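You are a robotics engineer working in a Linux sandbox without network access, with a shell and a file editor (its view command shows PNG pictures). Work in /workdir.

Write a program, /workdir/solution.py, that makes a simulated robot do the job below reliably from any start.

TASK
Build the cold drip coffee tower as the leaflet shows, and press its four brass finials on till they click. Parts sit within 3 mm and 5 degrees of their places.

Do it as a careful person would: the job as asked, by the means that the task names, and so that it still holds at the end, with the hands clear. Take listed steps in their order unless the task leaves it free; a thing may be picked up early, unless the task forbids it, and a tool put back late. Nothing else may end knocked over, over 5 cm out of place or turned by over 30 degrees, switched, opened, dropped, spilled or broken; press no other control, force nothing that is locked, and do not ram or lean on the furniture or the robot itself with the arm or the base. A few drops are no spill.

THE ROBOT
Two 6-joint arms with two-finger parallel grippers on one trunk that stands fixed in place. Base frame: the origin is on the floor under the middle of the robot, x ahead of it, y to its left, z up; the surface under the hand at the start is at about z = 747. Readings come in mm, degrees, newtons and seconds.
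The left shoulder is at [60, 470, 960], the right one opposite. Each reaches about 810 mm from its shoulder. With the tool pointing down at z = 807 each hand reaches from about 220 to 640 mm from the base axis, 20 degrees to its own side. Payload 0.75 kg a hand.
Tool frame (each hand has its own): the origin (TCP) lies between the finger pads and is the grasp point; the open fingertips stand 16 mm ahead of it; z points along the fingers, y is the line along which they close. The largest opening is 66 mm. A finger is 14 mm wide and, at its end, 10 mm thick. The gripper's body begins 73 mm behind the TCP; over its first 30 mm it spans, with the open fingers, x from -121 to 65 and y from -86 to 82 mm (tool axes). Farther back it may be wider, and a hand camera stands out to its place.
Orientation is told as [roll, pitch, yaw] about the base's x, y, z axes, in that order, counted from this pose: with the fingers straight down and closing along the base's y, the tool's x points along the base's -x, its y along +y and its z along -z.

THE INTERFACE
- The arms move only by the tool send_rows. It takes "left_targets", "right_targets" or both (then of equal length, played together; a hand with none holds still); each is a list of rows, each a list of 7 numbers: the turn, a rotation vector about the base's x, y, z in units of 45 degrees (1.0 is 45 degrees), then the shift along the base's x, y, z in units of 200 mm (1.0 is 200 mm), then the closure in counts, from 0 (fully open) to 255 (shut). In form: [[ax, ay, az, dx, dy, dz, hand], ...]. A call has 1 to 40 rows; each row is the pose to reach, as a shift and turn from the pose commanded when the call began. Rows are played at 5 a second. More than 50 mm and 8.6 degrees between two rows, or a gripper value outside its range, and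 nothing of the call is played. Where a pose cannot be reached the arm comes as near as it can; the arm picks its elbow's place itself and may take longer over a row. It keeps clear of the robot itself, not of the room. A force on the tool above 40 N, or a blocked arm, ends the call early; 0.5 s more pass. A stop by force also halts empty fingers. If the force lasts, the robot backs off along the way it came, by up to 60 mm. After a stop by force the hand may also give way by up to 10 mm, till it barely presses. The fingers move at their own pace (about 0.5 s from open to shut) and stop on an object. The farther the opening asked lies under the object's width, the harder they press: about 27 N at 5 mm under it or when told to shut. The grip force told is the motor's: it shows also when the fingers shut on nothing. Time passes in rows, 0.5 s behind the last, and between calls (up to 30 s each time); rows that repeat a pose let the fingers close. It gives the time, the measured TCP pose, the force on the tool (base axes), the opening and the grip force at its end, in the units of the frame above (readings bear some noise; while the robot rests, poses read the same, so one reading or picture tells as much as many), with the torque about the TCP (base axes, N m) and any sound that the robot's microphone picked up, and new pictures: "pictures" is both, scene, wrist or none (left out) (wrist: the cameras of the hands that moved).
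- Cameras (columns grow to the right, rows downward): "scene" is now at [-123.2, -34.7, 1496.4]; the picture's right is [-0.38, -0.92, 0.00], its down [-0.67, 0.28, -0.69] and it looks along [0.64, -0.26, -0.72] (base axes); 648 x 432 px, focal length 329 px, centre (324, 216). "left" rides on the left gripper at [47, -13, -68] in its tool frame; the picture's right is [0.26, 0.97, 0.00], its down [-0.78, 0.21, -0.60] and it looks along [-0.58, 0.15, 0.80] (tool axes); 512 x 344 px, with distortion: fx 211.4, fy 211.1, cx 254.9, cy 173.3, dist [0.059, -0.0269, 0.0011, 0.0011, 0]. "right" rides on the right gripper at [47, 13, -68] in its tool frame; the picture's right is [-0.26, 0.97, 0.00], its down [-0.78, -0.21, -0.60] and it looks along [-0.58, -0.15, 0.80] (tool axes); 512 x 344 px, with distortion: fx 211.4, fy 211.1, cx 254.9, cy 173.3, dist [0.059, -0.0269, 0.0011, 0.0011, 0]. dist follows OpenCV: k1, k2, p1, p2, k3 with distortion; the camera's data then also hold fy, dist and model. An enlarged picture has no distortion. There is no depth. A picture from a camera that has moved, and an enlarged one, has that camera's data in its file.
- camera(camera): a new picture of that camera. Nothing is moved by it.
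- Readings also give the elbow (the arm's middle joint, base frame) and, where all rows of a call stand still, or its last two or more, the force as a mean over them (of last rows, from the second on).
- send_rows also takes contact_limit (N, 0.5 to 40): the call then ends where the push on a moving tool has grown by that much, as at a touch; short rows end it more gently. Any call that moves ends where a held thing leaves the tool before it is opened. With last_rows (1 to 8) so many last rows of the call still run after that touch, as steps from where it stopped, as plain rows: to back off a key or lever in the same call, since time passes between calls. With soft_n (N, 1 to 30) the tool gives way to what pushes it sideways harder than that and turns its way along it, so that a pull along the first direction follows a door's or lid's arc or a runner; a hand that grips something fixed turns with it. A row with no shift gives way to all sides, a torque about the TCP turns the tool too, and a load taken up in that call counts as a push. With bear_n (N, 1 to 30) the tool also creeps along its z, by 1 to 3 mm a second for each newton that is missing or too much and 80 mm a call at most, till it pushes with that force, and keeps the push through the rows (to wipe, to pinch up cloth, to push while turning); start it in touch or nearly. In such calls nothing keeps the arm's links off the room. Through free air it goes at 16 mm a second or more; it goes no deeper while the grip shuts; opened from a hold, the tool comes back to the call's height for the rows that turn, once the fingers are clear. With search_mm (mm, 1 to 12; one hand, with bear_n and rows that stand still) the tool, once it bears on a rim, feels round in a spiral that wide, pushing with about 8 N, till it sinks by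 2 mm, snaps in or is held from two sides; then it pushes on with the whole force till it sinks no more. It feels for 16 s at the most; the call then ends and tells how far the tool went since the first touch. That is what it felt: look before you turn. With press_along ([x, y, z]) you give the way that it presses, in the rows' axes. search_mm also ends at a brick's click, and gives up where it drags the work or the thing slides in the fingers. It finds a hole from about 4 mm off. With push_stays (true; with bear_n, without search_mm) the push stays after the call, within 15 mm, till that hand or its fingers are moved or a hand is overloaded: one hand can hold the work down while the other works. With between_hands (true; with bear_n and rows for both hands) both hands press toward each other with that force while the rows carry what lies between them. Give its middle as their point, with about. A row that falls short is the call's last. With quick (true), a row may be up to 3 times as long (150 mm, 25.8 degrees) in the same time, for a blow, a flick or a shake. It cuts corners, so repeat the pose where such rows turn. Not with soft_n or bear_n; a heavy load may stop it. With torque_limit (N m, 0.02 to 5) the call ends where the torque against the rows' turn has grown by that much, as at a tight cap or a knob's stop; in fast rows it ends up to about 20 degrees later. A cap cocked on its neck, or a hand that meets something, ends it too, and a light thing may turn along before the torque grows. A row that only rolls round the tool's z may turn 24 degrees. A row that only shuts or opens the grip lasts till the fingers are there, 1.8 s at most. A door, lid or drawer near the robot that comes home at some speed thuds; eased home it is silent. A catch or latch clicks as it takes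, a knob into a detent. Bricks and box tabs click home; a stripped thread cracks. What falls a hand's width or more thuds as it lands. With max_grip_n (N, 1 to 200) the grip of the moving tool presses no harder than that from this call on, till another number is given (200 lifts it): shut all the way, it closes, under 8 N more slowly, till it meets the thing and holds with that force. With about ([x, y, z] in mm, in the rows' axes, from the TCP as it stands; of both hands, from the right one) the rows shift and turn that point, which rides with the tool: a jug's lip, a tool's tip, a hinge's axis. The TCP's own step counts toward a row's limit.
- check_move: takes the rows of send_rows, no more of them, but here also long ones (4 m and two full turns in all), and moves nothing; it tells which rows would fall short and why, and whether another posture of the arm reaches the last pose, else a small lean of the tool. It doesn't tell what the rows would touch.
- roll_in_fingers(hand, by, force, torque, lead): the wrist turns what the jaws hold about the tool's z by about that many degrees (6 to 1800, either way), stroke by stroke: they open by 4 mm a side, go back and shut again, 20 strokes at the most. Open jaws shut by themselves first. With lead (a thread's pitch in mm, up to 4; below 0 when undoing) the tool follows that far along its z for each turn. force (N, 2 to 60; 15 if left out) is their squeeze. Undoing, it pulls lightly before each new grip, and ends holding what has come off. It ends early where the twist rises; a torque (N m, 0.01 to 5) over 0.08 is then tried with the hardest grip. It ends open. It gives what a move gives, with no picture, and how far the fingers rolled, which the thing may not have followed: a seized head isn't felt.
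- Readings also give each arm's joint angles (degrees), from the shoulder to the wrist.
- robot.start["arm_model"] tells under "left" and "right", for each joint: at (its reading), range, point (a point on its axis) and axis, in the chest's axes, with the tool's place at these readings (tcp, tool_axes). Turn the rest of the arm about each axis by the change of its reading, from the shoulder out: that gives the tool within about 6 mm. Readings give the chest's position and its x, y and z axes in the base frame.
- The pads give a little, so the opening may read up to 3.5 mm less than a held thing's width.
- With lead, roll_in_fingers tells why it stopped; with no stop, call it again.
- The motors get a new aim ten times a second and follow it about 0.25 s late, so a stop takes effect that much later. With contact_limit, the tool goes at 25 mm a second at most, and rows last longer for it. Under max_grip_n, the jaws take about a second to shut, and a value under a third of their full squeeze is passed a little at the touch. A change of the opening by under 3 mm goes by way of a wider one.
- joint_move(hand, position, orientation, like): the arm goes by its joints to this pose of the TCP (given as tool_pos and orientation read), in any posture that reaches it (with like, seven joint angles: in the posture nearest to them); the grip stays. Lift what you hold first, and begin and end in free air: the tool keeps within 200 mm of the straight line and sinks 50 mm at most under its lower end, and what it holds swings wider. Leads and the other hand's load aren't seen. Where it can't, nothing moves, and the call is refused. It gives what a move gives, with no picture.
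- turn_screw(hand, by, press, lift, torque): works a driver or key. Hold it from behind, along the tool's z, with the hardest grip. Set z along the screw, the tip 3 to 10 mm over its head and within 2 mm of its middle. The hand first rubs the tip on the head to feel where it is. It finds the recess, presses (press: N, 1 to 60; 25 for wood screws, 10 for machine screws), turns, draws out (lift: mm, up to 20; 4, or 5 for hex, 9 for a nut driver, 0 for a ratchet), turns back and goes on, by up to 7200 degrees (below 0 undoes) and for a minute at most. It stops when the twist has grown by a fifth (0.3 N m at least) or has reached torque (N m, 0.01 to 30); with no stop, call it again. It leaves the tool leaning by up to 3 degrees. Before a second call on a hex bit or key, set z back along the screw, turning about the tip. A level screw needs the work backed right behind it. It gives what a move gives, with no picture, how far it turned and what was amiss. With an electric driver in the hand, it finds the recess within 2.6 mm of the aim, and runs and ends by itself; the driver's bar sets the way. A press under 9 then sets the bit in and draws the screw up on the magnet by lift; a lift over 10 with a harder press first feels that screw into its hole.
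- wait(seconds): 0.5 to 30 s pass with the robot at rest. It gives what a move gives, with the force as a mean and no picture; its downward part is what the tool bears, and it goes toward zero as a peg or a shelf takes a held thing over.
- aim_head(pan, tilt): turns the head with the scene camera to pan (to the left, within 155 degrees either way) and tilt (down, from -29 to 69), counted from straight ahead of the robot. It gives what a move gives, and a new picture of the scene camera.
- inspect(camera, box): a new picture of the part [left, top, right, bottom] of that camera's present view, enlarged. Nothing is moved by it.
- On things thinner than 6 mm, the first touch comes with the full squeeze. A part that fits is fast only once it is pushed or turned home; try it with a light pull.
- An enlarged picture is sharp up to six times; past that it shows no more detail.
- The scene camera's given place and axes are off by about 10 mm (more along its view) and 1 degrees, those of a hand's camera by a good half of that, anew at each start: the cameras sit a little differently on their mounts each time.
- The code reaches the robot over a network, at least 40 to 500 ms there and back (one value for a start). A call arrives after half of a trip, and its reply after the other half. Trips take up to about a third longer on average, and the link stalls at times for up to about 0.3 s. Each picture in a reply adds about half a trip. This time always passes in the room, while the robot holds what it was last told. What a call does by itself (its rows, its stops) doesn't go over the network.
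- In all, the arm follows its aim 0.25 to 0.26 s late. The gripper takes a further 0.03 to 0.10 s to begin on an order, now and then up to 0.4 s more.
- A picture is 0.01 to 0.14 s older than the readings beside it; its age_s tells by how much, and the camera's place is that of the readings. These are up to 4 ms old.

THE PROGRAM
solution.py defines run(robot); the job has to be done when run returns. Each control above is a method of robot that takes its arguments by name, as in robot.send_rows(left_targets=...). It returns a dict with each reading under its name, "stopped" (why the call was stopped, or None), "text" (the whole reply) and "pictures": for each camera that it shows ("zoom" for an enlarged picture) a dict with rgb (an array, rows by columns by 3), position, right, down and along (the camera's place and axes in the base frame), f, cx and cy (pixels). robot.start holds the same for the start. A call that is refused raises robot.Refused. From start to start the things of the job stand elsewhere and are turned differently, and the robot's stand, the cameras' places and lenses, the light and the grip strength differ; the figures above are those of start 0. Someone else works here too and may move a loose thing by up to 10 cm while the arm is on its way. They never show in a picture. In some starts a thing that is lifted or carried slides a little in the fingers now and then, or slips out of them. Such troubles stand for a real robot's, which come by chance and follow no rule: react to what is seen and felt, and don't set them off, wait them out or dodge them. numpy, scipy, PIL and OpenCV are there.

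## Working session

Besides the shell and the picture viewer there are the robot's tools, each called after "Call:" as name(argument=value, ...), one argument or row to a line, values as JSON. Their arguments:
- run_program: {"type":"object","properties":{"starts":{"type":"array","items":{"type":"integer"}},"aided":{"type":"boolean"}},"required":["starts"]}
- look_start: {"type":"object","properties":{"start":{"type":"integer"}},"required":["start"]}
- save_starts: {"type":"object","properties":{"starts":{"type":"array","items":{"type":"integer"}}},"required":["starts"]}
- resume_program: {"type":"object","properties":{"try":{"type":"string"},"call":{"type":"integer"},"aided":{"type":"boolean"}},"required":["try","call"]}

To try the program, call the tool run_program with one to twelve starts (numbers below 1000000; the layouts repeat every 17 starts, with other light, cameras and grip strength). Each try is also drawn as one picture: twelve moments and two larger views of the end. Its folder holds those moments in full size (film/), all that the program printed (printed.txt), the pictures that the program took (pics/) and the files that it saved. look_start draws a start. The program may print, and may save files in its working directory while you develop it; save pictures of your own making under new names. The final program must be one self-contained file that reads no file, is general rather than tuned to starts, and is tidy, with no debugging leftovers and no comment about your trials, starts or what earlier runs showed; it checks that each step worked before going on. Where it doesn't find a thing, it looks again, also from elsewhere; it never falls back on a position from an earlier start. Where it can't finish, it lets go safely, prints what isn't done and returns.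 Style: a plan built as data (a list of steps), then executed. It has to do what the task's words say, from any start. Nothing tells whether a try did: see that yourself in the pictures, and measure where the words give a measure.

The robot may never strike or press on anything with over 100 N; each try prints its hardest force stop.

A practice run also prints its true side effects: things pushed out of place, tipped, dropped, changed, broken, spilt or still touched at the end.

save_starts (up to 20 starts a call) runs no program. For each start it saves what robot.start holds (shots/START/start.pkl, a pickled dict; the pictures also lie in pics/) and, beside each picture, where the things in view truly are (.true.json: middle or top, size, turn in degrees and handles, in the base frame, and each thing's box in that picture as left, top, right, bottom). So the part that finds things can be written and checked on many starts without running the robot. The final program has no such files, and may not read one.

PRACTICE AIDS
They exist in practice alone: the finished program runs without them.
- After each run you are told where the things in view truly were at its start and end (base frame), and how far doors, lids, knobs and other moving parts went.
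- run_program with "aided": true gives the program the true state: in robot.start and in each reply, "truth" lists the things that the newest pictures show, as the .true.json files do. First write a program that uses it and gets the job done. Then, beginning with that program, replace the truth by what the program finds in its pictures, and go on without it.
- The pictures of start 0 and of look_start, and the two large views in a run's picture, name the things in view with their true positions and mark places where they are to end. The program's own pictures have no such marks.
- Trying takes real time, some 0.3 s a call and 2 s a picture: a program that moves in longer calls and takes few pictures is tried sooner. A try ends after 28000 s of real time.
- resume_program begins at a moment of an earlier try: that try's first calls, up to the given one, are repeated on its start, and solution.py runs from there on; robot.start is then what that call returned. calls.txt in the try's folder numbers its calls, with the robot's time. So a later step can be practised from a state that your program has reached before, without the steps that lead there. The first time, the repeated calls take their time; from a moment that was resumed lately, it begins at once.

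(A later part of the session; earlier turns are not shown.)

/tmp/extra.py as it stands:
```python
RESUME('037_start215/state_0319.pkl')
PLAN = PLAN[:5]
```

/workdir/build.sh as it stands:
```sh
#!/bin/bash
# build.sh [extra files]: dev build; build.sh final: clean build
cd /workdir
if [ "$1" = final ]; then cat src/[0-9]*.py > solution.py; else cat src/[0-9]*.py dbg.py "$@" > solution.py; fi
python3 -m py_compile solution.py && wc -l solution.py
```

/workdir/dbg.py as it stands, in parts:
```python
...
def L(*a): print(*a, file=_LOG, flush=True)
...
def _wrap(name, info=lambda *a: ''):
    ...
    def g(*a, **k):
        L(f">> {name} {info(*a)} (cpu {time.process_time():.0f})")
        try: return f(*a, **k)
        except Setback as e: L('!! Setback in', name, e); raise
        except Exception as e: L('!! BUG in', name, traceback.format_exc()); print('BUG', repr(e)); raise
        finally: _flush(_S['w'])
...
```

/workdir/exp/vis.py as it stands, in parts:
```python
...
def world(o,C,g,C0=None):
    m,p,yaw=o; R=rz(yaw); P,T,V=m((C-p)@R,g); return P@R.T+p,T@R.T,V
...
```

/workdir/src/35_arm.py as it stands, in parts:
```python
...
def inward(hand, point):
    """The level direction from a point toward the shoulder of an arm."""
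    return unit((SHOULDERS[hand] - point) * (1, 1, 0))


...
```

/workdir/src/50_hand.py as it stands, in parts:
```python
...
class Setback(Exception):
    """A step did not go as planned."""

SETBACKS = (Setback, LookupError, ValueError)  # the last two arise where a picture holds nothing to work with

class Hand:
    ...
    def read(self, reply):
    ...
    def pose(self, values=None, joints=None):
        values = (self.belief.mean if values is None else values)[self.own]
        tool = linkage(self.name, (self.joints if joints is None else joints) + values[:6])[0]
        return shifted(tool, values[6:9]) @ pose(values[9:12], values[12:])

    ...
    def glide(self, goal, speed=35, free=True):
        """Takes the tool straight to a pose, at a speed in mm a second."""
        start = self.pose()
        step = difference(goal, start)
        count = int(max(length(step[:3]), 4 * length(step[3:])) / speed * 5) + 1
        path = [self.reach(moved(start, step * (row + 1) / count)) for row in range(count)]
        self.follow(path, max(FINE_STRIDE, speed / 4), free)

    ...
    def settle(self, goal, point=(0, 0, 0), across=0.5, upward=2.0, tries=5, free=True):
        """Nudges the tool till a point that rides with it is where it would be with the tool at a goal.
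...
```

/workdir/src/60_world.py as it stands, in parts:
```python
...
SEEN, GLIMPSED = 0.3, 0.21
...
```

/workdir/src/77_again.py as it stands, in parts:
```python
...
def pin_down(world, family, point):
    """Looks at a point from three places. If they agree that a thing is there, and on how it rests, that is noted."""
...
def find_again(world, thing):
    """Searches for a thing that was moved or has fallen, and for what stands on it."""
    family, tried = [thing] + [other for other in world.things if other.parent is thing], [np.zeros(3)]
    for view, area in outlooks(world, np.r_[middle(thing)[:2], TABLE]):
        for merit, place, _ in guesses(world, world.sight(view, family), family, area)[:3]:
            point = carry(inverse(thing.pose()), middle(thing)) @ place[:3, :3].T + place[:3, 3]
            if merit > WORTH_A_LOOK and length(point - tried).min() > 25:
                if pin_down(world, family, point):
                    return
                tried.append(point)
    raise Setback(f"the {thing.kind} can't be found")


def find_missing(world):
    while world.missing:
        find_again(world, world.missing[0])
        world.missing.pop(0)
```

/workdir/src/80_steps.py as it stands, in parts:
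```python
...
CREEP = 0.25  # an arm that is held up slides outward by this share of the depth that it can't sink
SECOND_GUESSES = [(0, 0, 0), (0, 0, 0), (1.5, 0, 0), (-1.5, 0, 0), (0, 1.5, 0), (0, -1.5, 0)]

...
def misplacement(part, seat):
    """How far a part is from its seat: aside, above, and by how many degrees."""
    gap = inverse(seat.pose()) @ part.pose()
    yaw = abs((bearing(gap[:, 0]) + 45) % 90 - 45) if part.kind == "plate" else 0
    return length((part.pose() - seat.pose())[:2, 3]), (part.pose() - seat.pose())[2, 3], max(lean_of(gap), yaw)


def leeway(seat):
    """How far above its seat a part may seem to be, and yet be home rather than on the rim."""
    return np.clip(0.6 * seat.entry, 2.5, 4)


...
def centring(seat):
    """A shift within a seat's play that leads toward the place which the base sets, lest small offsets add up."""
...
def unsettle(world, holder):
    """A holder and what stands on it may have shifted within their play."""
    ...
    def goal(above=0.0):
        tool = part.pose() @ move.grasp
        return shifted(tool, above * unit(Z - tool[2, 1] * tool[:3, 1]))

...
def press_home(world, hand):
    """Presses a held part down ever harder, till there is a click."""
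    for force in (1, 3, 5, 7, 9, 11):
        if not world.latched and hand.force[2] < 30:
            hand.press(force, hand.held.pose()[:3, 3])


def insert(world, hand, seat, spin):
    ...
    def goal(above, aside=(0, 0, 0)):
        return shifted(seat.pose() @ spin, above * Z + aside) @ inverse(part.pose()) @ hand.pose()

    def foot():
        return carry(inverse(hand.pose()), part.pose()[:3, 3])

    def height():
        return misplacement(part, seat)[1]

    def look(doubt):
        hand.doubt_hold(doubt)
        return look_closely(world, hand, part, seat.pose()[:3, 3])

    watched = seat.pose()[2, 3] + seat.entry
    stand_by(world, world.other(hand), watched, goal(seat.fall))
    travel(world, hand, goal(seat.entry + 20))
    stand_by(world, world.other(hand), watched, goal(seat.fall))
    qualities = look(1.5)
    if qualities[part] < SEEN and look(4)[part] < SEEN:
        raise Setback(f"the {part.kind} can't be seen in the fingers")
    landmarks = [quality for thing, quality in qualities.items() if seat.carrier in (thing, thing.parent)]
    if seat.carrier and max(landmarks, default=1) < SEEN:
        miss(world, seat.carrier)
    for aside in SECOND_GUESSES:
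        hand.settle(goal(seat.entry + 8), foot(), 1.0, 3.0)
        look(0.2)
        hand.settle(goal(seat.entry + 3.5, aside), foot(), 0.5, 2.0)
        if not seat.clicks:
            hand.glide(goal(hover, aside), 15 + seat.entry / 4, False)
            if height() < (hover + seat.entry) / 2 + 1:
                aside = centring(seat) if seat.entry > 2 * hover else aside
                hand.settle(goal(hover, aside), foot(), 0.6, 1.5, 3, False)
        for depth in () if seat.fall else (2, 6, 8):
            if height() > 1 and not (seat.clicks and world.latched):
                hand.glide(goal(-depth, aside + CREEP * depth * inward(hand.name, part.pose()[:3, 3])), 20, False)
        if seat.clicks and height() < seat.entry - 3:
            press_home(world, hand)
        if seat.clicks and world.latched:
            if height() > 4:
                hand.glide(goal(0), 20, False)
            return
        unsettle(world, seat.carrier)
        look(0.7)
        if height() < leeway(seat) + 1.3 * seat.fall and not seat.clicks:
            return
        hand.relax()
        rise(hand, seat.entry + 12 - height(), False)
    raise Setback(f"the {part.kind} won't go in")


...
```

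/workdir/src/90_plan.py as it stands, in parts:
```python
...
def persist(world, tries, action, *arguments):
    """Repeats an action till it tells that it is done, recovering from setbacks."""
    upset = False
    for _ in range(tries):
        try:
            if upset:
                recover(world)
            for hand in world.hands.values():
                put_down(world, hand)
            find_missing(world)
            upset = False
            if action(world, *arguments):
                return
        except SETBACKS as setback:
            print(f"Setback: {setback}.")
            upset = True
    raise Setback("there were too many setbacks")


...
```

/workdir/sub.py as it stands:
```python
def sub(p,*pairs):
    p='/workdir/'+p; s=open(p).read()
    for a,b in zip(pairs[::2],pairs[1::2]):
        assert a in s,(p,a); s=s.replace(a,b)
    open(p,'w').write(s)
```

View /workdir/runs/040_start233/film.png

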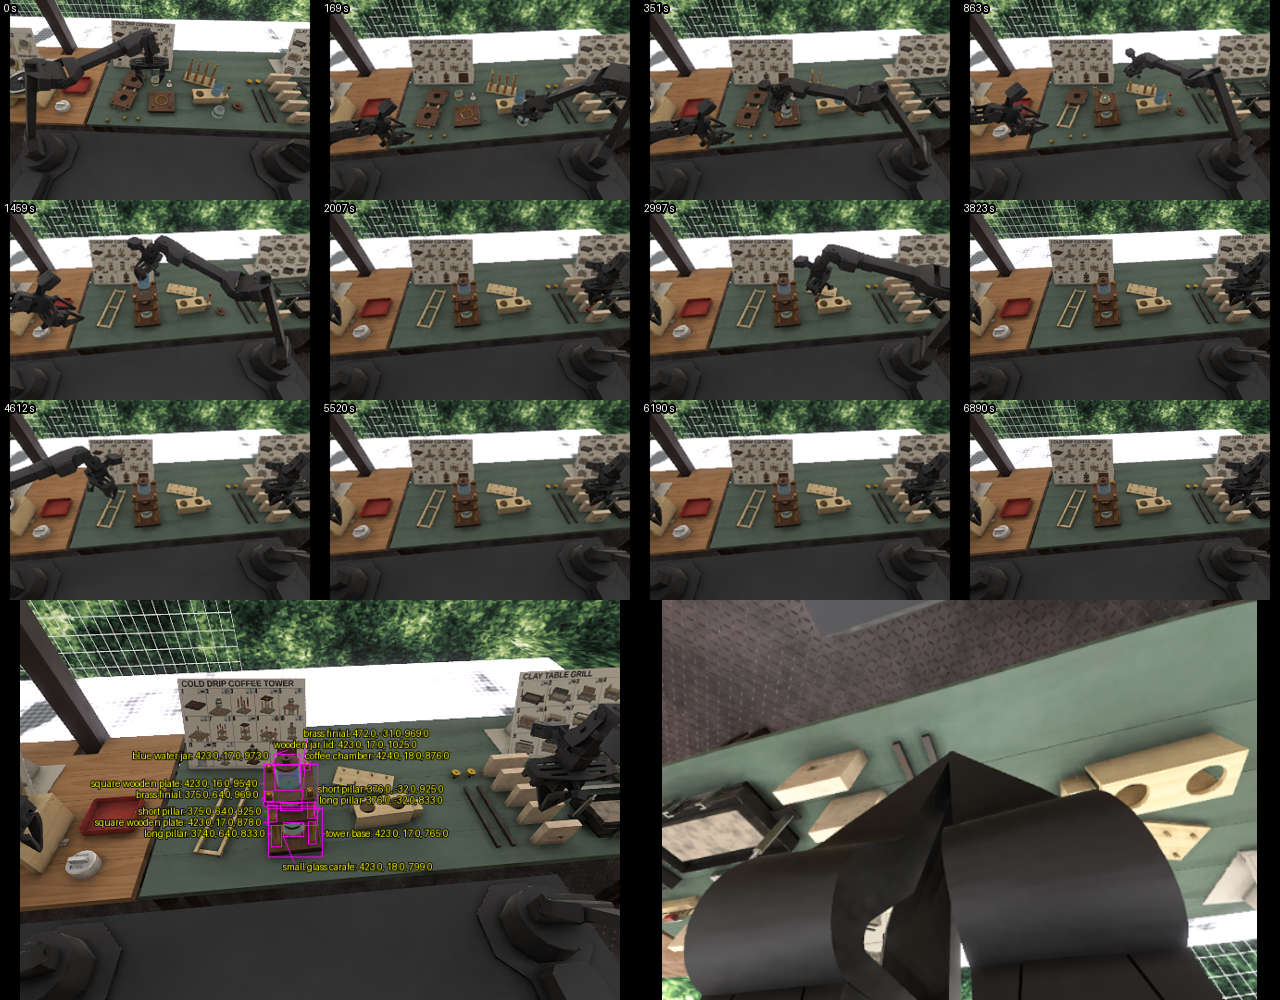

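```bash
cd /workdir; sed -n 929,974p runs/040_start233/log.txt | cut -c1-230; echo; for r in runs/040_start2{25,27,28,38,39,40,41,42,43,44,45}; do echo $r; sed -n '/bring needle/,$p' $r/log.txt | grep -E "pick needle|== " | cut -c1-150; done
```

```text
>> bring needle (cpu 437)
>> pick needle right tilt 58 h 93 jaw 33 cost 2.4 at [ 458.3 -361.5  751.6] (cpu 438)
#791 t1604 send r x3 p[ 411.4    7.7 1084.2] F[ 0.   0.5 -4. ] g32.9 0.1  
#792 t1608 send r x15 p[ 464.3 -338.9 1034.6] F[9.8 4.5 1.2] g32.9 0.2  
#793 t1609 join r x0 p[ 461.7 -355.2  986.3] F[1.6 0.8 5. ] g32.9 0.0  
#794 t1612 send r x8 p[ 453.2 -363.   903.4] F[2.  0.7 5.3] g32.9 0.0  
  [795] right f211: hand 0.57/0.0/0.0 rack 0.80/0.4/0.1 needl 0.74/2.5/0.4
#796 t1614 send r x8 p[ 452.3 -365.3  880.3] F[2.2 1.1 5.8] g32.9 0.0  
#797 t1616 send r x4 p[ 451.7 -364.   879.2] F[3.1 0.2 5.7] g32.9 0.0  
  [798] right f211: hand 0.55/0.0/0.0 needl 0.67/1.0/0.3
#799 t1618 send r x6 p[ 450.6 -364.2  864.4] F[ 2.8 -0.6  6.1] g32.9 0.0  
  [800] right f211: hand 0.55/0.0/0.0 needl 0.68/0.5/0.2
#801 t1620 send r x4 p[ 450.6 -364.9  859.2] F[-1.9  0.4  5. ] g32.9 0.0  
#802 t1622 send r x4 p[ 451.  -364.5  860. ] F[ 0.2 -1.   1.4] g32.9 0.1  
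#803 t1624 send r x4 p[ 450.9 -364.5  859.9] F[1.3 1.3 2.1] g32.9 0.0  
#804 t1626 send r x8 p[ 451.2 -365.2  860.1] F[-1.8 -0.6  1.4] g16.4 30.2  
#805 t1629 send r x12 p[ 451.2 -366.4  917.3] F[-0.4  0.  -9.1] g16.4 30.4  
  [806] right f211: needl 0.65/2.4/0.9
>> place needle seat [415.8  13.  947.1] (cpu 440)
#807 t1633 send r x7 p[ 455.3 -357.9  969.7] F[ 0.1  1.1 -8.5] g16.4 30.3  
#808 t1634 join r x0 p[ 461.5 -343.2 1031. ] F[ 1.1 -0.5 -7.2] g16.4 30.3  
#809 t1641 send r x30 p[ 413.9   10.3 1163.5] F[ -7.4 -13.4  -8.4] g16.4 29.8  
  [810] left f408: plate 0.55/0.3/0.2 plate 0.63/0.1/0.1 jar 0.74/0.1/0.0 lid 0.61/0.0/0.0 chamb 0.78/0.1/0.0 long 0.79/0.2/0.2 short 0.42/0.1/0.2 short 0.69/0.2/0.1 short 0.67/0.1/0.1 finia 0.78/0.1/0.0 finia 0.74/0.1/0.1 finia 0
  [811] scene f898: base 0.66/0.0/0.0 plate 0.67/0.3/0.1 plate 0.71/0.1/0.1 jar 0.94/0.0/0.0 caraf 0.91/0.3/0.1 lid 0.64/0.0/0.0 chamb 0.62/0.0/0.0 long 0.67/0.4/0.2 long 0.57/0.3/0.0 short 0.53/0.2/0.1 short 0.44/0.2/0.1 finia 0.
  [812] right f211: needl 0.55/4.9/1.9
  == held needle q0.82 part-seat [  8.8   1.7 108.8] lean 3.7 corr [ 1.8  5.5  0.3  3.2 -1.1 -0.1]
#813 t1646 send r x6 p[ 413.3    9.2 1153.3] F[ -6.3 -10.5  -7. ] g16.4 30.2  
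  [814] left f424: plate 0.55/0.2/0.1 plate 0.64/0.1/0.0 jar 0.75/0.1/0.0 lid 0.62/0.1/0.0 chamb 0.77/0.1/0.0 long 0.79/0.2/0.1 short 0.40/0.1/0.1 short 0.70/0.2/0.1 short 0.70/0.1/0.0 finia 0.70/0.0/0.0 finia 0.70/0.0/0.0 finia 0
  [815] scene f927: base 0.63/0.0/0.0 plate 0.68/0.1/0.0 plate 0.69/0.0/0.0 jar 0.95/0.0/0.0 caraf 0.90/0.0/0.0 lid 0.63/0.0/0.0 chamb 0.66/0.0/0.0 long 0.63/0.2/0.0 long 0.69/0.1/0.0 short 0.52/0.0/0.1 short 0.47/0.1/0.0 finia 0.
  [816] right f211: needl 0.59/0.6/0.4
  == held needle q0.80 part-seat [-0.9  0.5 97.6] lean 0.9 corr [ 1.5  4.5  0.2  2.7 -0.9 -0.1]
#817 t1653 send r x6 p[ 413.5    7.5 1151.3] F[ 9.1 13.5  5.7] g16.4 30.5  
#818 t1654 send r x4 p[ 412.7    8.4 1149.5] F[ 2.2  3.6 -1. ] g16.4 29.5  
#819 t1656 send r x4 p[ 412.3    8.3 1149.5] F[4.6 7.5 1. ] g16.4 30.1  
#820 t1658 send r x4 p[ 412.5    7.9 1149.5] F[ 2.8  4.7 -0.6] g16.4 30.1  
#821 t1659 send r x4 p[ 412.4    8.7 1150.5] F[5.8 8.1 3.9] g16.4 30.0  
#822 t1663 send r x19 p[ 413.5    8.5 1062. ] F[-2.2 -4.1 -4.8] g0.0 31.7 stopped in row 18 (right hand): the held thing left the tool; the commanded pose is now the measured one ['stopped in row 18 (right hand): the held thing le
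!! Setback in place the right arm was stopped: stopped in row 18 (right hand): the held thing left the tool; the commanded pose is now the measured one
!! Setback in bring the right arm was stopped: stopped in row 18 (right hand): the held thing left the tool; the commanded pose is now the measured one
#823 t1666 wait  
#824 t1667 join l x0 p[ 221.6  247.9 1127.6] F[-0.2 -0.2 -2.9] g66.0 0.1  
#825 t1670 send r x11 p[ 414.5    7.4 1109.7] F[ 0.2  0.4 -6.5] g0.0 30.1  
#826 t1671 join r x0 p[ 415.     7.5 1110.6] F[4.3 6.2 2.9] g0.0 30.8  
>> find_again needle (cpu 448)
#827 t1674 send l x15 p[ 230.5  498.  1029.8] F[ 0.4 -1.7  1.6] g66.0 0.1  
#828 t1680 send r x25 p[ 230.5 -497.1 1029.9] F[8.3 0.3 2.6] g0.0 28.3  

runs/040_start225
>> pick needle right tilt 62 h 93 jaw 33 cost 2.7 at [ 416.8 -301.   751.3] (cpu 422)
  == held needle q0.88 part-seat [  6.4   2.3 111.7] lean 1.3 corr [-0.6  2.3  0.2  0.8 -0.3  0.1]
  == held needle q0.87 part-seat [-0.1 -0.1 98. ] lean 0.3 corr [-0.6  1.9  0.   0.6 -0.2  0.1]
  == held needle q0.68 part-seat [0.4 0.5 0.9] lean 0.7 corr [-1.2  3.4 -0.1  1.1  0.2  0.2]
  == FREE needle q0.63 part-seat [1.3 1.4 0.7] lean 0.7 corr [-0.3  1.5  0.7  0.5  0.4  0.1]
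runs/040_start227
>> pick needle right tilt 58 h 93 jaw 33 cost 2.5 at [ 498.8 -347.6  751. ] (cpu 401)
  == held needle q0.83 part-seat [  1.7   2.2 111.7] lean 0.4 corr [-1.4 -0.   3.   0.1  0.6  0. ]
  == held needle q0.89 part-seat [ 0.5  0.5 98. ] lean 0.7 corr [-1.1  1.   0.   0.6  0.5  0. ]
  == held needle q0.67 part-seat [3.5 3.7 0.6] lean 2.1 corr [-1.6  3.1 -0.2  1.3  0.8  0.1]
  == FREE needle q0.63 part-seat [1.5 0.9 0.4] lean 0.8 corr [0.1 2.  0.3 0.7 0.2 0. ]
runs/040_start228
>> pick needle right tilt 41 h 93 jaw 33 cost 2.6 at [ 508.5 -357.5  751.2] (cpu 430)
  == held needle q0.89 part-seat [  3.6   4.5 108.8] lean 2.2 corr [-1.7  0.8 -1.4  0.6  0.9  0.3]
  == held needle q0.84 part-seat [-0.8  0.7 99.5] lean 0.6 corr [-1.2  0.3 -1.7  0.3  0.8  0.3]
  == held needle q0.60 part-seat [ 0.1 -0.2  0.5] lean 0.8 corr [ 0.5  0.5 -2.3  0.1 -1.3  0.3]
  == FREE needle q0.77 part-seat [ 0.2 -0.5  0.1] lean 0.5 corr [ 0.5  0.1  0.   0.6  0.2 -0. ]
runs/040_start238
>> pick needle right tilt 20 h 93 jaw 33 cost 1.1 at [ 446.  -442.5  751.8] (cpu 508)
  == held needle q0.70 part-seat [ -0.7  -1.4 110.7] lean 0.8 corr [ 0.2  1.1 -0.2  0.6  0.5 -0. ]
  == held needle q0.68 part-seat [-1.3 -0.4 98.5] lean 0.6 corr [-0.   0.4 -0.5  0.1  0.5 -0. ]
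  == held needle q0.84 part-seat [1.5 2.4 0.6] lean 1.4 corr [-0.7  2.5 -0.4  1.2  0.9  0.1]
  == FREE needle q0.77 part-seat [-0.5  0.9  0.6] lean 1.1 corr [-1.1  0.1  0.6  0.2  1.3  0.2]
runs/040_start239
>> pick needle right tilt 62 h 93 jaw 33 cost 2.7 at [ 457.1 -249.2  751.1] (cpu 427)
  == held needle q0.78 part-seat [  3.4   3.3 107.2] lean 1.3 corr [-1.3  2.   0.5  0.8  0.5  0.2]
  == held needle q0.85 part-seat [-0.6 -0.6 98.4] lean 0.5 corr [-1.   1.5  0.2  0.6  0.5  0.2]
  == held needle q0.65 part-seat [1.6 2.5 0.7] lean 1.4 corr [-3.2  3.4  0.2  1.1  1.4  0.3]
  == FREE needle q0.61 part-seat [-1.3 -2.1  0.6] lean 1.7 corr [ 2.2 -1.1  0.5 -1.2 -1.1  0.1]
runs/040_start240
>> pick needle right tilt 35 h 93 jaw 33 cost 1.9 at [ 475.  -369.4  751.9] (cpu 414)
  == held needle q0.86 part-seat [  5.3   5.4 109.5] lean 2.3 corr [-2.3  2.7  1.   1.7  0.8  1.3]
  == held needle q0.74 part-seat [-2.7 -0.4 96.3] lean 1.2 corr [-1.6  1.3  0.9  0.9  0.5  1.2]
  == held needle q0.48 part-seat [-1.1 -0.   1. ] lean 0.6 corr [-0.8  0.4  0.7  0.1 -0.2  1.2]
  == FREE needle q0.78 part-seat [-0.9 -0.7  0.4] lean 0.2 corr [ 0.6 -0.8  0.3  0.1  0.   0. ]
runs/040_start241
>> pick needle right tilt 35 h 93 jaw 33 cost 1.9 at [ 521.5 -368.3  751.7] (cpu 402)
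  == held needle q0.64 part-seat [  4.1   3.9 112. ] lean 2.1 corr [-0.7 -0.1  0.5 -0.9  0.1  0.3]
  == held needle q0.60 part-seat [-1.8 -0.3 98.7] lean 1.1 corr [-1.5 -1.2  0.5 -1.3  0.6  0.2]
  == held needle q0.42 part-seat [ 0.1 -0.7  0.8] lean 0.4 corr [-1.  -0.8  0.4 -1.2  0.3  0.2]
  == FREE needle q0.70 part-seat [-1.6  0.3  0.3] lean 1.1 corr [-1.5 -0.1  0.3 -0.4  0.6 -0.1]
runs/040_start242
>> pick needle right tilt 62 h 93 jaw 33 cost 2.7 at [ 421.  -297.8  751.3] (cpu 404)
  == held needle q0.85 part-seat [  4.    2.7 106.2] lean 0.7 corr [-1.1  0.8 -0.1  0.8 -0.1  0.1]
  == held needle q0.85 part-seat [ -0.5  -0.4 101.1] lean 0.3 corr [-1.3  0.6 -0.4  0.6  0.   0.1]
  == held needle q0.58 part-seat [1.3 1.3 0.6] lean 0.9 corr [-1.7  1.6 -0.3  0.8  0.3  0.2]
  == FREE needle q0.70 part-seat [0.5 1.2 0.2] lean 1.1 corr [-0.2  1.2  0.1  0.4  0.9  0.1]
runs/040_start243
>> pick needle right tilt 58 h 93 jaw 33 cost 2.6 at [ 445.6 -268.7  751.5] (cpu 409)
  == held needle q0.77 part-seat [  1.3   1.9 109.1] lean 0.7 corr [-1.2  1.8 -0.4  1.   0.   0. ]
  == held needle q0.77 part-seat [ 0.4 -0.4 97.3] lean 0.1 corr [-1.2  1.8 -0.3  1.2  0.1  0. ]
  == held needle q0.64 part-seat [1.7 2.  0.6] lean 1.0 corr [-2.3  3.2 -0.5  1.6  0.7  0.1]
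  == FREE needle q0.62 part-seat [-0.3  1.3  0.4] lean 1.1 corr [-1.3  0.   0.3 -0.6  0.9  0.1]
runs/040_start244
>> pick needle right tilt 58 h 93 jaw 33 cost 2.5 at [ 501.  -338.8  751.1] (cpu 427)
  == held needle q0.82 part-seat [  1.3   5.2 106. ] lean 1.5 corr [-1.   2.  -1.3  0.7  0.2  0.1]
  == held needle q0.88 part-seat [  0.2   0.8 102.3] lean 0.4 corr [-1.   1.8 -1.6  0.6  0.3  0.1]
  == held needle q0.62 part-seat [0.5 2.1 0.8] lean 0.7 corr [-1.5  3.6 -1.6  1.1  0.5  0.2]
  == FREE needle q0.60 part-seat [0.4 1.5 0.6] lean 1.4 corr [-1.   1.3  0.5  0.6  1.1  0.1]
runs/040_start245
>> pick needle right tilt 41 h 93 jaw 33 cost 2.6 at [ 502.6 -357.6  751.2] (cpu 448)
  == held needle q0.85 part-seat [  2.5   4.  109. ] lean 2.1 corr [ 1.6  0.2  0.3 -0.4 -0.6  0.1]
  == held needle q0.82 part-seat [ -1.6  -0.3 101.4] lean 0.7 corr [ 0.6  0.4  0.2 -0.1 -0.2  0.3]
  == held needle q0.58 part-seat [-1.  -1.4  0.7] lean 1.7 corr [-1.3 -1.3 -0.2 -1.5  1.4  0.3]
  == FREE needle q0.75 part-seat [-0.2 -0.7  0.3] lean 0.2 corr [-0.3 -0.9  0.2 -0.1 -0.   0. ]
```

```bash
cd /workdir; grep -l "can't be found" runs/0[23]*/printed.txt | while read f; do echo $f $(grep -c "can't be found" $f) $(grep -c "is built" $f); done; python3 - <<'E'
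exec(open('/workdir/sub.py').read())
sub('src/80_steps.py',
'''    watched = seat.pose()[2, 3] + seat.entry
''',
'''    def tip_enters(aside):
        hand.glide(goal(seat.entry - 10, aside), 15, False)
        return look(2)[part] > SEEN and height() < seat.entry - 5 and misplacement(part, seat)[0] < 4

    def goes_home(aside):
        if not seat.clicks:
            hand.glide(goal(hover, aside), 15 + seat.entry / 4, False)
            if height() < (hover + seat.entry) / 2 + 1:
                aside = centring(seat) if seat.entry > 2 * hover else aside
                hand.settle(goal(hover, aside), foot(), 0.6, 1.5, 3, False)
        for depth in () if seat.fall else (2, 6, 8):
            if height() > 1 and not (seat.clicks and world.latched):
                hand.glide(goal(-depth, aside + CREEP * depth * inward(hand.name, part.pose()[:3, 3])), 20, False)
        if seat.clicks and height() < seat.entry - 3:
            press_home(world, hand)
        if seat.clicks and world.latched:
            if height() > 4:
                hand.glide(goal(0), 20, False)
            return True
        unsettle(world, seat.carrier)
        look(0.7)
        return height() < leeway(seat) + 1.3 * seat.fall and not seat.clicks

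    watched = seat.pose()[2, 3] + seat.entry
''',
'''    for aside in SECOND_GUESSES:
        hand.settle(goal(seat.entry + 8), foot(), 1.0, 3.0)
        look(0.2)
        hand.settle(goal(seat.entry + 3.5, aside), foot(), 0.5, 2.0)
        if not seat.clicks:
            hand.glide(goal(hover, aside), 15 + seat.entry / 4, False)
            if height() < (hover + seat.entry) / 2 + 1:
                aside = centring(seat) if seat.entry > 2 * hover else aside
                hand.settle(goal(hover, aside), foot(), 0.6, 1.5, 3, False)
        for depth in () if seat.fall else (2, 6, 8):
            if height() > 1 and not (seat.clicks and world.latched):
                hand.glide(goal(-depth, aside + CREEP * depth * inward(hand.name, part.pose()[:3, 3])), 20, False)
        if seat.clicks and height() < seat.entry - 3:
            press_home(world, hand)
        if seat.clicks and world.latched:
            if height() > 4:
                hand.glide(goal(0), 20, False)
            return
        unsettle(world, seat.carrier)
        look(0.7)
        if height() < leeway(seat) + 1.3 * seat.fall and not seat.clicks:
            return
''',
'''    for guess in SECOND_GUESSES:
        hand.settle(goal(seat.entry + 8), foot(), 1.0, 3.0)
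        look(0.2)
        hand.settle(goal(seat.entry + 3.5, guess), foot(), 0.5, 2.0)
        if (seat.entry < LONG_STROKE or tip_enters(guess)) and goes_home(guess):
            return
''',
'''SECOND_GUESSES = ''',
'''LONG_STROKE = 60  # one like this would push a part out of the fingers if its tip stood on the rim
SECOND_GUESSES = ''')
sub('src/50_hand.py',
'''SETBACKS = (''',
'''class Impasse(Exception):
    """There is no use in trying on."""


SETBACKS = (''')
sub('src/77_again.py',
'''    """Searches for a thing that was moved or has fallen, and for what stands on it."""''',
'''    """Searches for a thing that was moved or has fallen, and for what stands on it. Tells whether it was found."""''',
'''                if pin_down(world, family, point):
                    return
                tried.append(point)
    raise Setback(f"the {thing.kind} can't be found")
''',
'''                if pin_down(world, family, point):
                    return True
                tried.append(point)
    return False
''',
'''        find_again(world, world.missing[0])
''',
'''        if not any(find_again(world, world.missing[0]) for _ in range(2)):
            raise Impasse(f"the {world.missing[0].kind} can't be found")
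''')
sub('src/90_plan.py',
'''    except SETBACKS as setback:
        print(f"Giving up, as {setback}. Not done''',
'''    except (Impasse, *SETBACKS) as reason:
        print(f"Giving up, as {reason}. Not done''')
sub('dbg.py', '''        except Setback as e: L('!! Setback in', name, e); raise''', '''        except (Setback, Impasse) as e: L('!! Setback in', name, e); raise''')
E
awk 'length>120' src/*; cat res.sh; ls runs/040_start233/state_07*; sed -n 788,793p runs/040_start233/calls.txt | cut -c1-150
```

```text
runs/023_start115/printed.txt 5 0
runs/023_start117/printed.txt 5 0
runs/026_start131/printed.txt 12 0
#!/bin/bash
# res.sh RUN NNNN [number of plan steps to keep]
cd /workdir; printf "RESUME('$1/state_$2.pkl')\nPLAN = PLAN[:${3:-99}]\n" > /tmp/extra.py; ./build.sh /tmp/extra.py
runs/040_start233/state_0738.pkl
runs/040_start233/state_0790.pkl
788 1597.2 s inspect
789 1597.6 s inspect
790 1597.9 s camera
791 1603.7 s send_rows
792 1608.1 s send_rows
793 1609.3 s joint_move
```

```bash
cd /workdir; printf "RESUME('040_start233/state_0790.pkl')\nSECOND_GUESSES = [(5.5, 0, 0), (0, -5.5, 0)] + SECOND_GUESSES\n" > /tmp/extra.py; ./build.sh /tmp/extra.py
```

```text
2233 solution.py
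```

Call:
resume_program(
  try="040_start233",
  call=790,
)

```text
start 233: the program ran to its end; ended at 1693 s after 51 calls; force stops 0; side effects: none; picture: runs/041_start233/film.png
truly, at the start (base frame, mm): tower base middle [423.0, 17.0, 765.0], turned 1.0 degrees; long pillar middle [670.0, -167.0, 823.0], turned -110.0 degrees; short pillar middle [621.0, -149.0, 799.0], turned -110.0 degrees; long pillar middle [653.0, -214.0, 823.0], turned -110.0 degrees; short pillar middle [604.0, -196.0, 799.0], turned -110.0 degrees; long pillar middle [636.0, -261.0, 823.0], turned -110.0 degrees; short pillar middle [587.0, -243.0, 799.0], turned -110.0 degrees; long pillar middle [619.0, -308.0, 823.0], turned -110.0 degrees; short pillar middle [570.0, -290.0, 799.0], turned -110.0 degrees; square wooden plate middle [432.0, 245.0, 766.0], turned -104.0 degrees; square wooden plate middle [588.0, 205.0, 766.0], turned -104.0 degrees; small glass carafe middle [349.0, -298.0, 779.0], turned 59.0 degrees; coffee chamber middle [556.0, 61.0, 784.0], turned 117.0 degrees; white filter middle [563.0, -28.0, 770.0], turned 117.0 degrees; blue water jar middle [460.0, -296.0, 819.0], turned -86.0 degrees; wooden jar lid middle [410.0, -428.0, 760.0], turned 178.0 degrees
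truly, at the end (base frame, mm): tower base middle [423.0, 17.0, 765.0], turned 1.0 degrees; long pillar middle [376.0, -32.0, 833.0], turned -110.0 degrees; short pillar middle [375.0, 64.0, 925.0], turned -81.0 degrees; long pillar middle [472.0, -30.0, 833.0], turned -79.0 degrees; short pillar middle [470.0, 66.0, 925.0], turned -41.0 degrees; long pillar middle [374.0, 64.0, 833.0], turned -69.0 degrees; short pillar middle [376.0, -32.0, 925.0], turned -109.0 degrees; square wooden plate middle [423.0, 17.0, 878.0], turned -179.0 degrees; square wooden plate middle [423.0, 17.0, 954.0], turned -89.0 degrees; small glass carafe middle [423.0, 17.0, 799.0], turned 130.0 degrees; coffee chamber middle [423.0, 17.0, 876.0], turned 157.0 degrees; white filter middle [423.0, 17.0, 884.0], turned 77.0 degrees; blue water jar middle [424.0, 17.0, 973.0], turned -41.0 degrees; wooden jar lid middle [425.0, 17.0, 1025.0], turned -145.0 degrees; drip needle middle [424.0, 17.0, 1001.0], turned -59.0 degrees; brass finial middle [375.0, 64.0, 969.0], turned -53.0 degrees
The tower is built.
calls 841 t 1693.4 cpu 22 MB 127
```

```bash
cd /workdir; cut -c1-200 runs/041_start233/log.txt | grep -vE "^  \[" | tail -60
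```

```text
>> bring carafe (cpu 1)
>> bring long pillars (cpu 1)
>> bring lower plate (cpu 1)
>> bring coffee chamber (cpu 1)
>> bring filter (cpu 1)
>> bring short pillars (cpu 1)
>> bring upper plate (cpu 1)
>> bring finials (cpu 1)
>> bring water jar (cpu 1)
>> bring lid (cpu 1)
>> bring needle (cpu 1)
>> pick needle right tilt 58 h 93 jaw 33 cost 2.4 at [ 458.3 -361.5  751.6] (cpu 2)
#791 t1593 send r x3 p[ 412.     7.6 1081.6] F[ 1.4  0.1 -4.7] g32.5 0.1  
#792 t1598 send r x15 p[ 464.5 -338.8 1034.7] F[10.7  2.6  1.5] g32.5 0.2  
#793 t1599 join r x0 p[ 461.  -354.7  985.9] F[ 1.7 -0.2  5.5] g32.5 0.0  
#794 t1601 send r x8 p[ 453.  -363.4  903.6] F[1.5 0.7 4.7] g32.5 0.0  
#796 t1604 send r x9 p[ 450.9 -364.7  878.4] F[1.1 0.8 6. ] g32.5 0.1  
#797 t1606 send r x4 p[ 450.6 -363.7  878.5] F[0.2 0.3 2. ] g32.5 0.0  
#799 t1609 send r x7 p[ 450.  -364.3  864.9] F[2.1 1.3 5.4] g32.5 0.0  
#801 t1610 send r x4 p[ 450.  -364.3  859.5] F[-1.9  0.2  6.2] g32.5 0.0  
#802 t1612 send r x4 p[ 449.8 -364.6  859. ] F[-2.4 -0.1  0. ] g32.5 0.0  
#803 t1615 send r x8 p[ 450.9 -364.9  860.4] F[-1.5  1.   1.3] g16.1 32.9  
#804 t1618 send r x12 p[ 451.9 -366.3  918.3] F[-0.6 -0.6 -8.8] g16.1 33.4  
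>> place needle seat [415.9  13.  947.1] (cpu 3)
#806 t1621 send r x7 p[ 455.7 -356.6  969. ] F[-0.1 -0.1 -7.9] g16.1 32.8  
#807 t1622 join r x0 p[ 461.6 -343.6 1031.8] F[ 1.1 -2.1 -7.5] g16.1 32.5  
#808 t1629 send r x30 p[ 414.8   11.1 1165.2] F[ -6.3 -12.4  -7.3] g16.1 32.9  
  == held needle q0.83 part-seat [  5.3   1.8 110.6] lean 2.0 corr [ 1.8  1.3  0.3  1.4 -0.9 -0.3]
#812 t1636 send r x6 p[ 412.8   10.3 1152.2] F[2.3 6.  4.2] g16.1 32.7  
#813 t1637 send r x4 p[ 413.2   10.5 1152.6] F[1.2 2.1 2.8] g16.1 32.8  
#814 t1639 send r x4 p[ 414.3    9.8 1152.7] F[3.7 5.2 4.8] g16.1 33.0  
  == held needle q0.81 part-seat [-1.4 -0.2 97.6] lean 1.3 corr [ 1.3 -0.2  0.3  0.5 -0.6 -0.3]
#818 t1644 send r x5 p[ 418.6    9.7 1148. ] F[2.2 4.2 3.3] g16.1 32.8  
#819 t1646 send r x4 p[ 418.9    9.6 1147.9] F[ 0.5 -1.   0.5] g16.1 32.7  
#820 t1648 send r x7 p[ 419.1    8.  1153.6] F[ 2.   0.1 -5.9] g16.1 33.5  
#821 t1650 send r x5 p[ 419.2    8.7 1152.3] F[ 6.2 10.1  4.6] g16.1 33.5  
#822 t1651 send r x4 p[ 417.7    9.1 1149.7] F[ 6.  11.6  4.1] g16.1 33.0  
#823 t1654 send r x10 p[ 419.5    9.2 1138. ] F[0.4 1.  5.3] g16.1 32.8  
  == held needle q0.79 part-seat [ 3.8  0.1 81.8] lean 1.5 corr [ 0.9 -1.8 -0.2 -0.7 -0.2 -0.4]
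#827 t1663 send r x19 p[ 417.7   10.2 1059.9] F[1.  0.8 5.7] g16.1 33.1  
#828 t1665 send r x8 p[ 413.4    7.9 1061.4] F[ 8.  13.  -0.1] g16.1 33.2  
#829 t1667 send r x6 p[ 413.1    8.9 1060.4] F[ -5.2 -11.2  -1.9] g16.1 33.2  
#830 t1669 send r x6 p[ 412.3    8.8 1055.8] F[2.2 3.  5.6] g16.1 33.4  
  == held needle q0.65 part-seat [2.1 2.3 0.6] lean 2.0 corr [ 0.6  2.1  0.1  1.1  0.1 -0.3]
#834 t1676 send r x5 p[ 412.4    9.1 1056.5] F[1.  0.5 0.1] g16.1 32.7  
#835 t1677 send r x3 p[ 412.1    8.3 1055.5] F[-2.5 -4.9 -2.4] g33.4 0.1  
#836 t1680 send r x10 p[ 410.1    8.2 1098. ] F[ 0.3 -0.3 -4.7] g33.4 0.0  
  == FREE needle q0.65 part-seat [1.7 1.  0.5] lean 1.1 corr [0.2 2.  0.5 1.  0.4 0.1]
#840 t1688 send l x15 p[ 230.9  500.2 1029. ] F[-1.2  1.   0.3] g66.0 0.1  
#841 t1693 send r x24 p[ 230.7 -499.4 1031.5] F[ 7.4 -0.3  3.1] g33.4 0.0  
left offsets [ 1.2 -0.5  0.4 -3.7  0.9 -2.1 -1.8 -1.5 -2.3] sag [-0.13, -1.3, -0.31, 0.06, -0.12, -0.12] [0.09, 1.24, 0.41, 0.13, 0.27, 0.09]
right offsets [ 0.5  0.1 -0.3 -2.3  2.6  0.9 -1.3 -1.3 -1.5] sag [-0.05, -1.41, -0.32, -0.15, -0.19, 0.28] [0.11, 1.2, 0.46, 0.15, 0.17, 0.18]
```

```bash
cd /workdir; printf "RESUME('040_start233/state_0790.pkl')\nSECOND_GUESSES = [(0, -8, 0), (-8, 0, 0)] + SECOND_GUESSES\n" > /tmp/extra.py; ./build.sh /tmp/extra.py
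```

```text
2233 solution.py
```

Call:
resume_program(
  try="040_start233",
  call=790,
)

```text
start 233: the program ran to its end; ended at 1731 s after 77 calls; force stops 0; side effects: none; picture: runs/042_start233/film.png
truly, at the start (base frame, mm): tower base middle [423.0, 17.0, 765.0], turned 1.0 degrees; long pillar middle [670.0, -167.0, 823.0], turned -110.0 degrees; short pillar middle [621.0, -149.0, 799.0], turned -110.0 degrees; long pillar middle [653.0, -214.0, 823.0], turned -110.0 degrees; short pillar middle [604.0, -196.0, 799.0], turned -110.0 degrees; long pillar middle [636.0, -261.0, 823.0], turned -110.0 degrees; short pillar middle [587.0, -243.0, 799.0], turned -110.0 degrees; long pillar middle [619.0, -308.0, 823.0], turned -110.0 degrees; short pillar middle [570.0, -290.0, 799.0], turned -110.0 degrees; square wooden plate middle [432.0, 245.0, 766.0], turned -104.0 degrees; square wooden plate middle [588.0, 205.0, 766.0], turned -104.0 degrees; small glass carafe middle [349.0, -298.0, 779.0], turned 59.0 degrees; coffee chamber middle [556.0, 61.0, 784.0], turned 117.0 degrees; white filter middle [563.0, -28.0, 770.0], turned 117.0 degrees; blue water jar middle [460.0, -296.0, 819.0], turned -86.0 degrees; wooden jar lid middle [410.0, -428.0, 760.0], turned 178.0 degrees
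truly, at the end (base frame, mm): tower base middle [423.0, 17.0, 765.0], turned 1.0 degrees; long pillar middle [376.0, -32.0, 833.0], turned -110.0 degrees; short pillar middle [375.0, 64.0, 925.0], turned -81.0 degrees; short pillar middle [470.0, 65.0, 925.0], turned -41.0 degrees; long pillar middle [374.0, 64.0, 833.0], turned -69.0 degrees; long pillar middle [470.0, 66.0, 833.0], turned -79.0 degrees; short pillar middle [376.0, -32.0, 925.0], turned -109.0 degrees; square wooden plate middle [423.0, 17.0, 878.0], turned -179.0 degrees; square wooden plate middle [423.0, 16.0, 954.0], turned -89.0 degrees; small glass carafe middle [423.0, 17.0, 799.0], turned 130.0 degrees; coffee chamber middle [423.0, 17.0, 876.0], turned 157.0 degrees; white filter middle [423.0, 17.0, 884.0], turned 77.0 degrees; blue water jar middle [423.0, 17.0, 973.0], turned -42.0 degrees; wooden jar lid middle [424.0, 17.0, 1025.0], turned -148.0 degrees; drip needle middle [424.0, 18.0, 1001.0], turned -59.0 degrees; brass finial middle [375.0, 64.0, 969.0], turned -53.0 degrees
The tower is built.
calls 867 t 1731.3 cpu 30 MB 132
```

```bash
cd /workdir; cut -c1-170 runs/042_start233/log.txt | grep -vE "^  \[" | sed -n '/place needle/,$p' | head -60; ./build.sh final; cp solution.py final_043.py; cp -r src src_043; grep -nE "truth|open\(|pickle|import " solution.py
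```

```text
>> place needle seat [415.9  13.  947.1] (cpu 4)
#806 t1622 send r x7 p[ 456.1 -359.   968.7] F[ 1.3 -0.2 -8.1] g16.4 25.6  
#807 t1623 join r x0 p[ 461.  -342.7 1031.1] F[ 1.3 -1.4 -7.8] g16.4 25.3  
#808 t1630 send r x30 p[ 414.2    9.5 1165.3] F[ -7.  -13.   -6.9] g16.4 25.1  
  == held needle q0.84 part-seat [  2.4   0.  114.2] lean 0.3 corr [ 0.8 -0.6  5.  -0.  -0.   0. ]
#812 t1635 send r x6 p[ 413.1   10.9 1148.3] F[4.2 5.7 5.2] g16.4 25.5  
  == held needle q0.75 part-seat [-1.3  0.1 97.2] lean 1.2 corr [ 0.7 -1.8  5.1 -0.6  0.   0. ]
#816 t1641 send r x7 p[ 411.7    0.8 1147.3] F[ 7.7 12.6  5.5] g16.4 25.4  
#817 t1643 send r x4 p[ 412.2    1.1 1147.1] F[ 6.5 12.1  6.4] g16.4 25.0  
#818 t1644 send r x4 p[ 412.5    1.  1147.2] F[ 6.6 11.7  6.3] g16.4 25.5  
#819 t1646 send r x4 p[ 412.5    0.9 1147.2] F[ 6.9 11.1  6.9] g16.4 24.8  
#820 t1647 send r x4 p[ 412.3    0.7 1147.2] F[ 6.2 10.9  6.2] g16.4 25.6  
#821 t1650 send r x10 p[ 412.6    1.9 1146.4] F[ 2.   5.  13.3] g16.4 25.2  
  == held needle q0.66 part-seat [-0.2 -7.  90.9] lean 0.5 corr [ 0.8 -6.   0.1 -2.9 -0.1 -0.1]
#825 t1656 send r x7 p[ 412.4    1.4 1147.2] F[1.2 1.6 2.5] g16.4 25.3  
#826 t1658 send r x5 p[ 412.1    0.7 1155.9] F[ -6.4 -10.2  -6.9] g16.4 25.3  
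#827 t1660 send r x5 p[ 412.6    8.3 1154.3] F[ -6.2 -11.6  -6.3] g16.4 25.4  
  == held needle q0.66 part-seat [ 0.1 -0.1 98.6] lean 0.2 corr [ 0.8 -5.6  0.1 -2.7 -0.1 -0.1]
#831 t1665 send r x7 p[ 404.7    7.3 1151.7] F[ 8.5 12.1  4.5] g16.4 26.0  
#832 t1667 send r x4 p[ 403.6    8.5 1151.3] F[3.2 7.4 1.1] g16.4 25.2  
#833 t1668 send r x4 p[ 403.5    8.4 1151.4] F[5.1 8.9 3.2] g16.4 25.7  
#834 t1670 send r x6 p[ 405.1    8.6 1150.9] F[ -6.  -11.4  -6.3] g16.4 25.5  
#835 t1672 send r x4 p[ 404.     9.1 1150.9] F[-2.9 -3.3 -1.5] g16.4 25.5  
#836 t1674 send r x9 p[ 403.6    7.9 1147.2] F[ 6.7 12.1  6.3] g16.4 25.6  
  == held needle q0.67 part-seat [-7.   0.1 91.6] lean 0.9 corr [ 1.2 -5.8  0.1 -2.9 -0.3 -0.1]
#840 t1679 send r x4 p[ 403.6    7.3 1147.3] F[-0.6 -0.2 -3.6] g16.4 24.9  
#841 t1681 send r x7 p[ 403.9    7.  1159.4] F[ -5.9 -10.2  -5.5] g16.4 25.5  
#842 t1683 send r x5 p[ 411.7    9.6 1154. ] F[ -7.4 -11.4  -6.3] g16.4 25.3  
  == held needle q0.73 part-seat [-0.1  1.1 98.4] lean 0.2 corr [ 1.  -5.8  0.  -2.9 -0.2 -0.1]
#846 t1688 send r x4 p[ 412.6    9.2 1147.9] F[3.4 5.6 3.9] g16.4 25.1  
#847 t1690 send r x7 p[ 411.8    8.7 1152.9] F[ 1.9  1.8 -4.6] g16.4 25.5  
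#848 t1692 send r x7 p[ 411.9   10.3 1150.2] F[ -6.9 -10.9  -5.6] g16.4 25.5  
#849 t1694 send r x4 p[ 412.8    9.6 1150.7] F[-3.3 -5.6 -3.3] g16.4 25.3  
#850 t1695 send r x4 p[ 412.4    9.8 1152.7] F[-5.8 -8.6 -6.9] g16.4 25.5  
#851 t1698 send r x10 p[ 412.1    8.1 1139.3] F[ 7.2 13.5  4.1] g16.4 25.7  
  == held needle q0.67 part-seat [ 0.8 -0.  83.5] lean 0.6 corr [ 0.8 -5.4  0.1 -2.6 -0.1 -0.1]
#855 t1705 send r x17 p[ 411.9    8.9 1059.1] F[0.2 1.2 4.1] g16.4 25.3  
#856 t1707 send r x5 p[ 412.2    9.7 1055.6] F[-1.  -0.6  5.6] g16.4 25.8  
  == held needle q0.66 part-seat [3.7 2.5 0.5] lean 1.9 corr [ 1.1 -1.8  0.  -1.1 -0.3 -0.1]
#860 t1713 send r x5 p[ 412.3   10.  1056.4] F[-3.3 -6.1 -1.6] g16.4 25.3  
#861 t1715 send r x3 p[ 413.4   10.1 1058.3] F[0.4 0.5 1. ] g32.5 0.2  
#862 t1718 send r x11 p[ 413.5    9.1 1095.9] F[-0.7 -0.7 -6.7] g32.5 0.1  
  == FREE needle q0.70 part-seat [0.9 2.3 0.6] lean 1.4 corr [-1.4  2.1  0.6  1.3  0.4  0. ]
#866 t1725 send l x15 p[ 230.1  499.6 1029.4] F[ 1.  -0.7  3. ] g66.0 0.1  
#867 t1731 send r x25 p[ 230.3 -498.6 1031.9] F[ 7.3 -0.1  3.2] g32.5 0.0  
left offsets [ 1.2 -0.5  0.4 -3.7  0.8 -2.1 -1.9 -1.5 -2.2] sag [-0.12, -1.14, -0.33, 0.1, -0.13, -0.15] [0.09, 1.28, 0.41, 0.14, 0.27, 0.08]
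right offsets [ 0.5  0.1 -0.3 -2.3  2.6  1.  -1.3 -1.3 -1.5] sag [-0.02, -1.3, -0.41, -0.23, -0.08, 0.11] [0.11, 1.18, 0.45, 0.14, 0.15, 0.18]
2098 solution.py
5:import contextlib
6:import copy
7:import functools
8:import itertools
9:import re
10:from collections import namedtuple
12:import cv2
13:import numpy as np
14:from scipy.spatial import ConvexHull
15:from scipy.spatial.distance import cdist
16:from scipy.spatial.transform import Rotation
```

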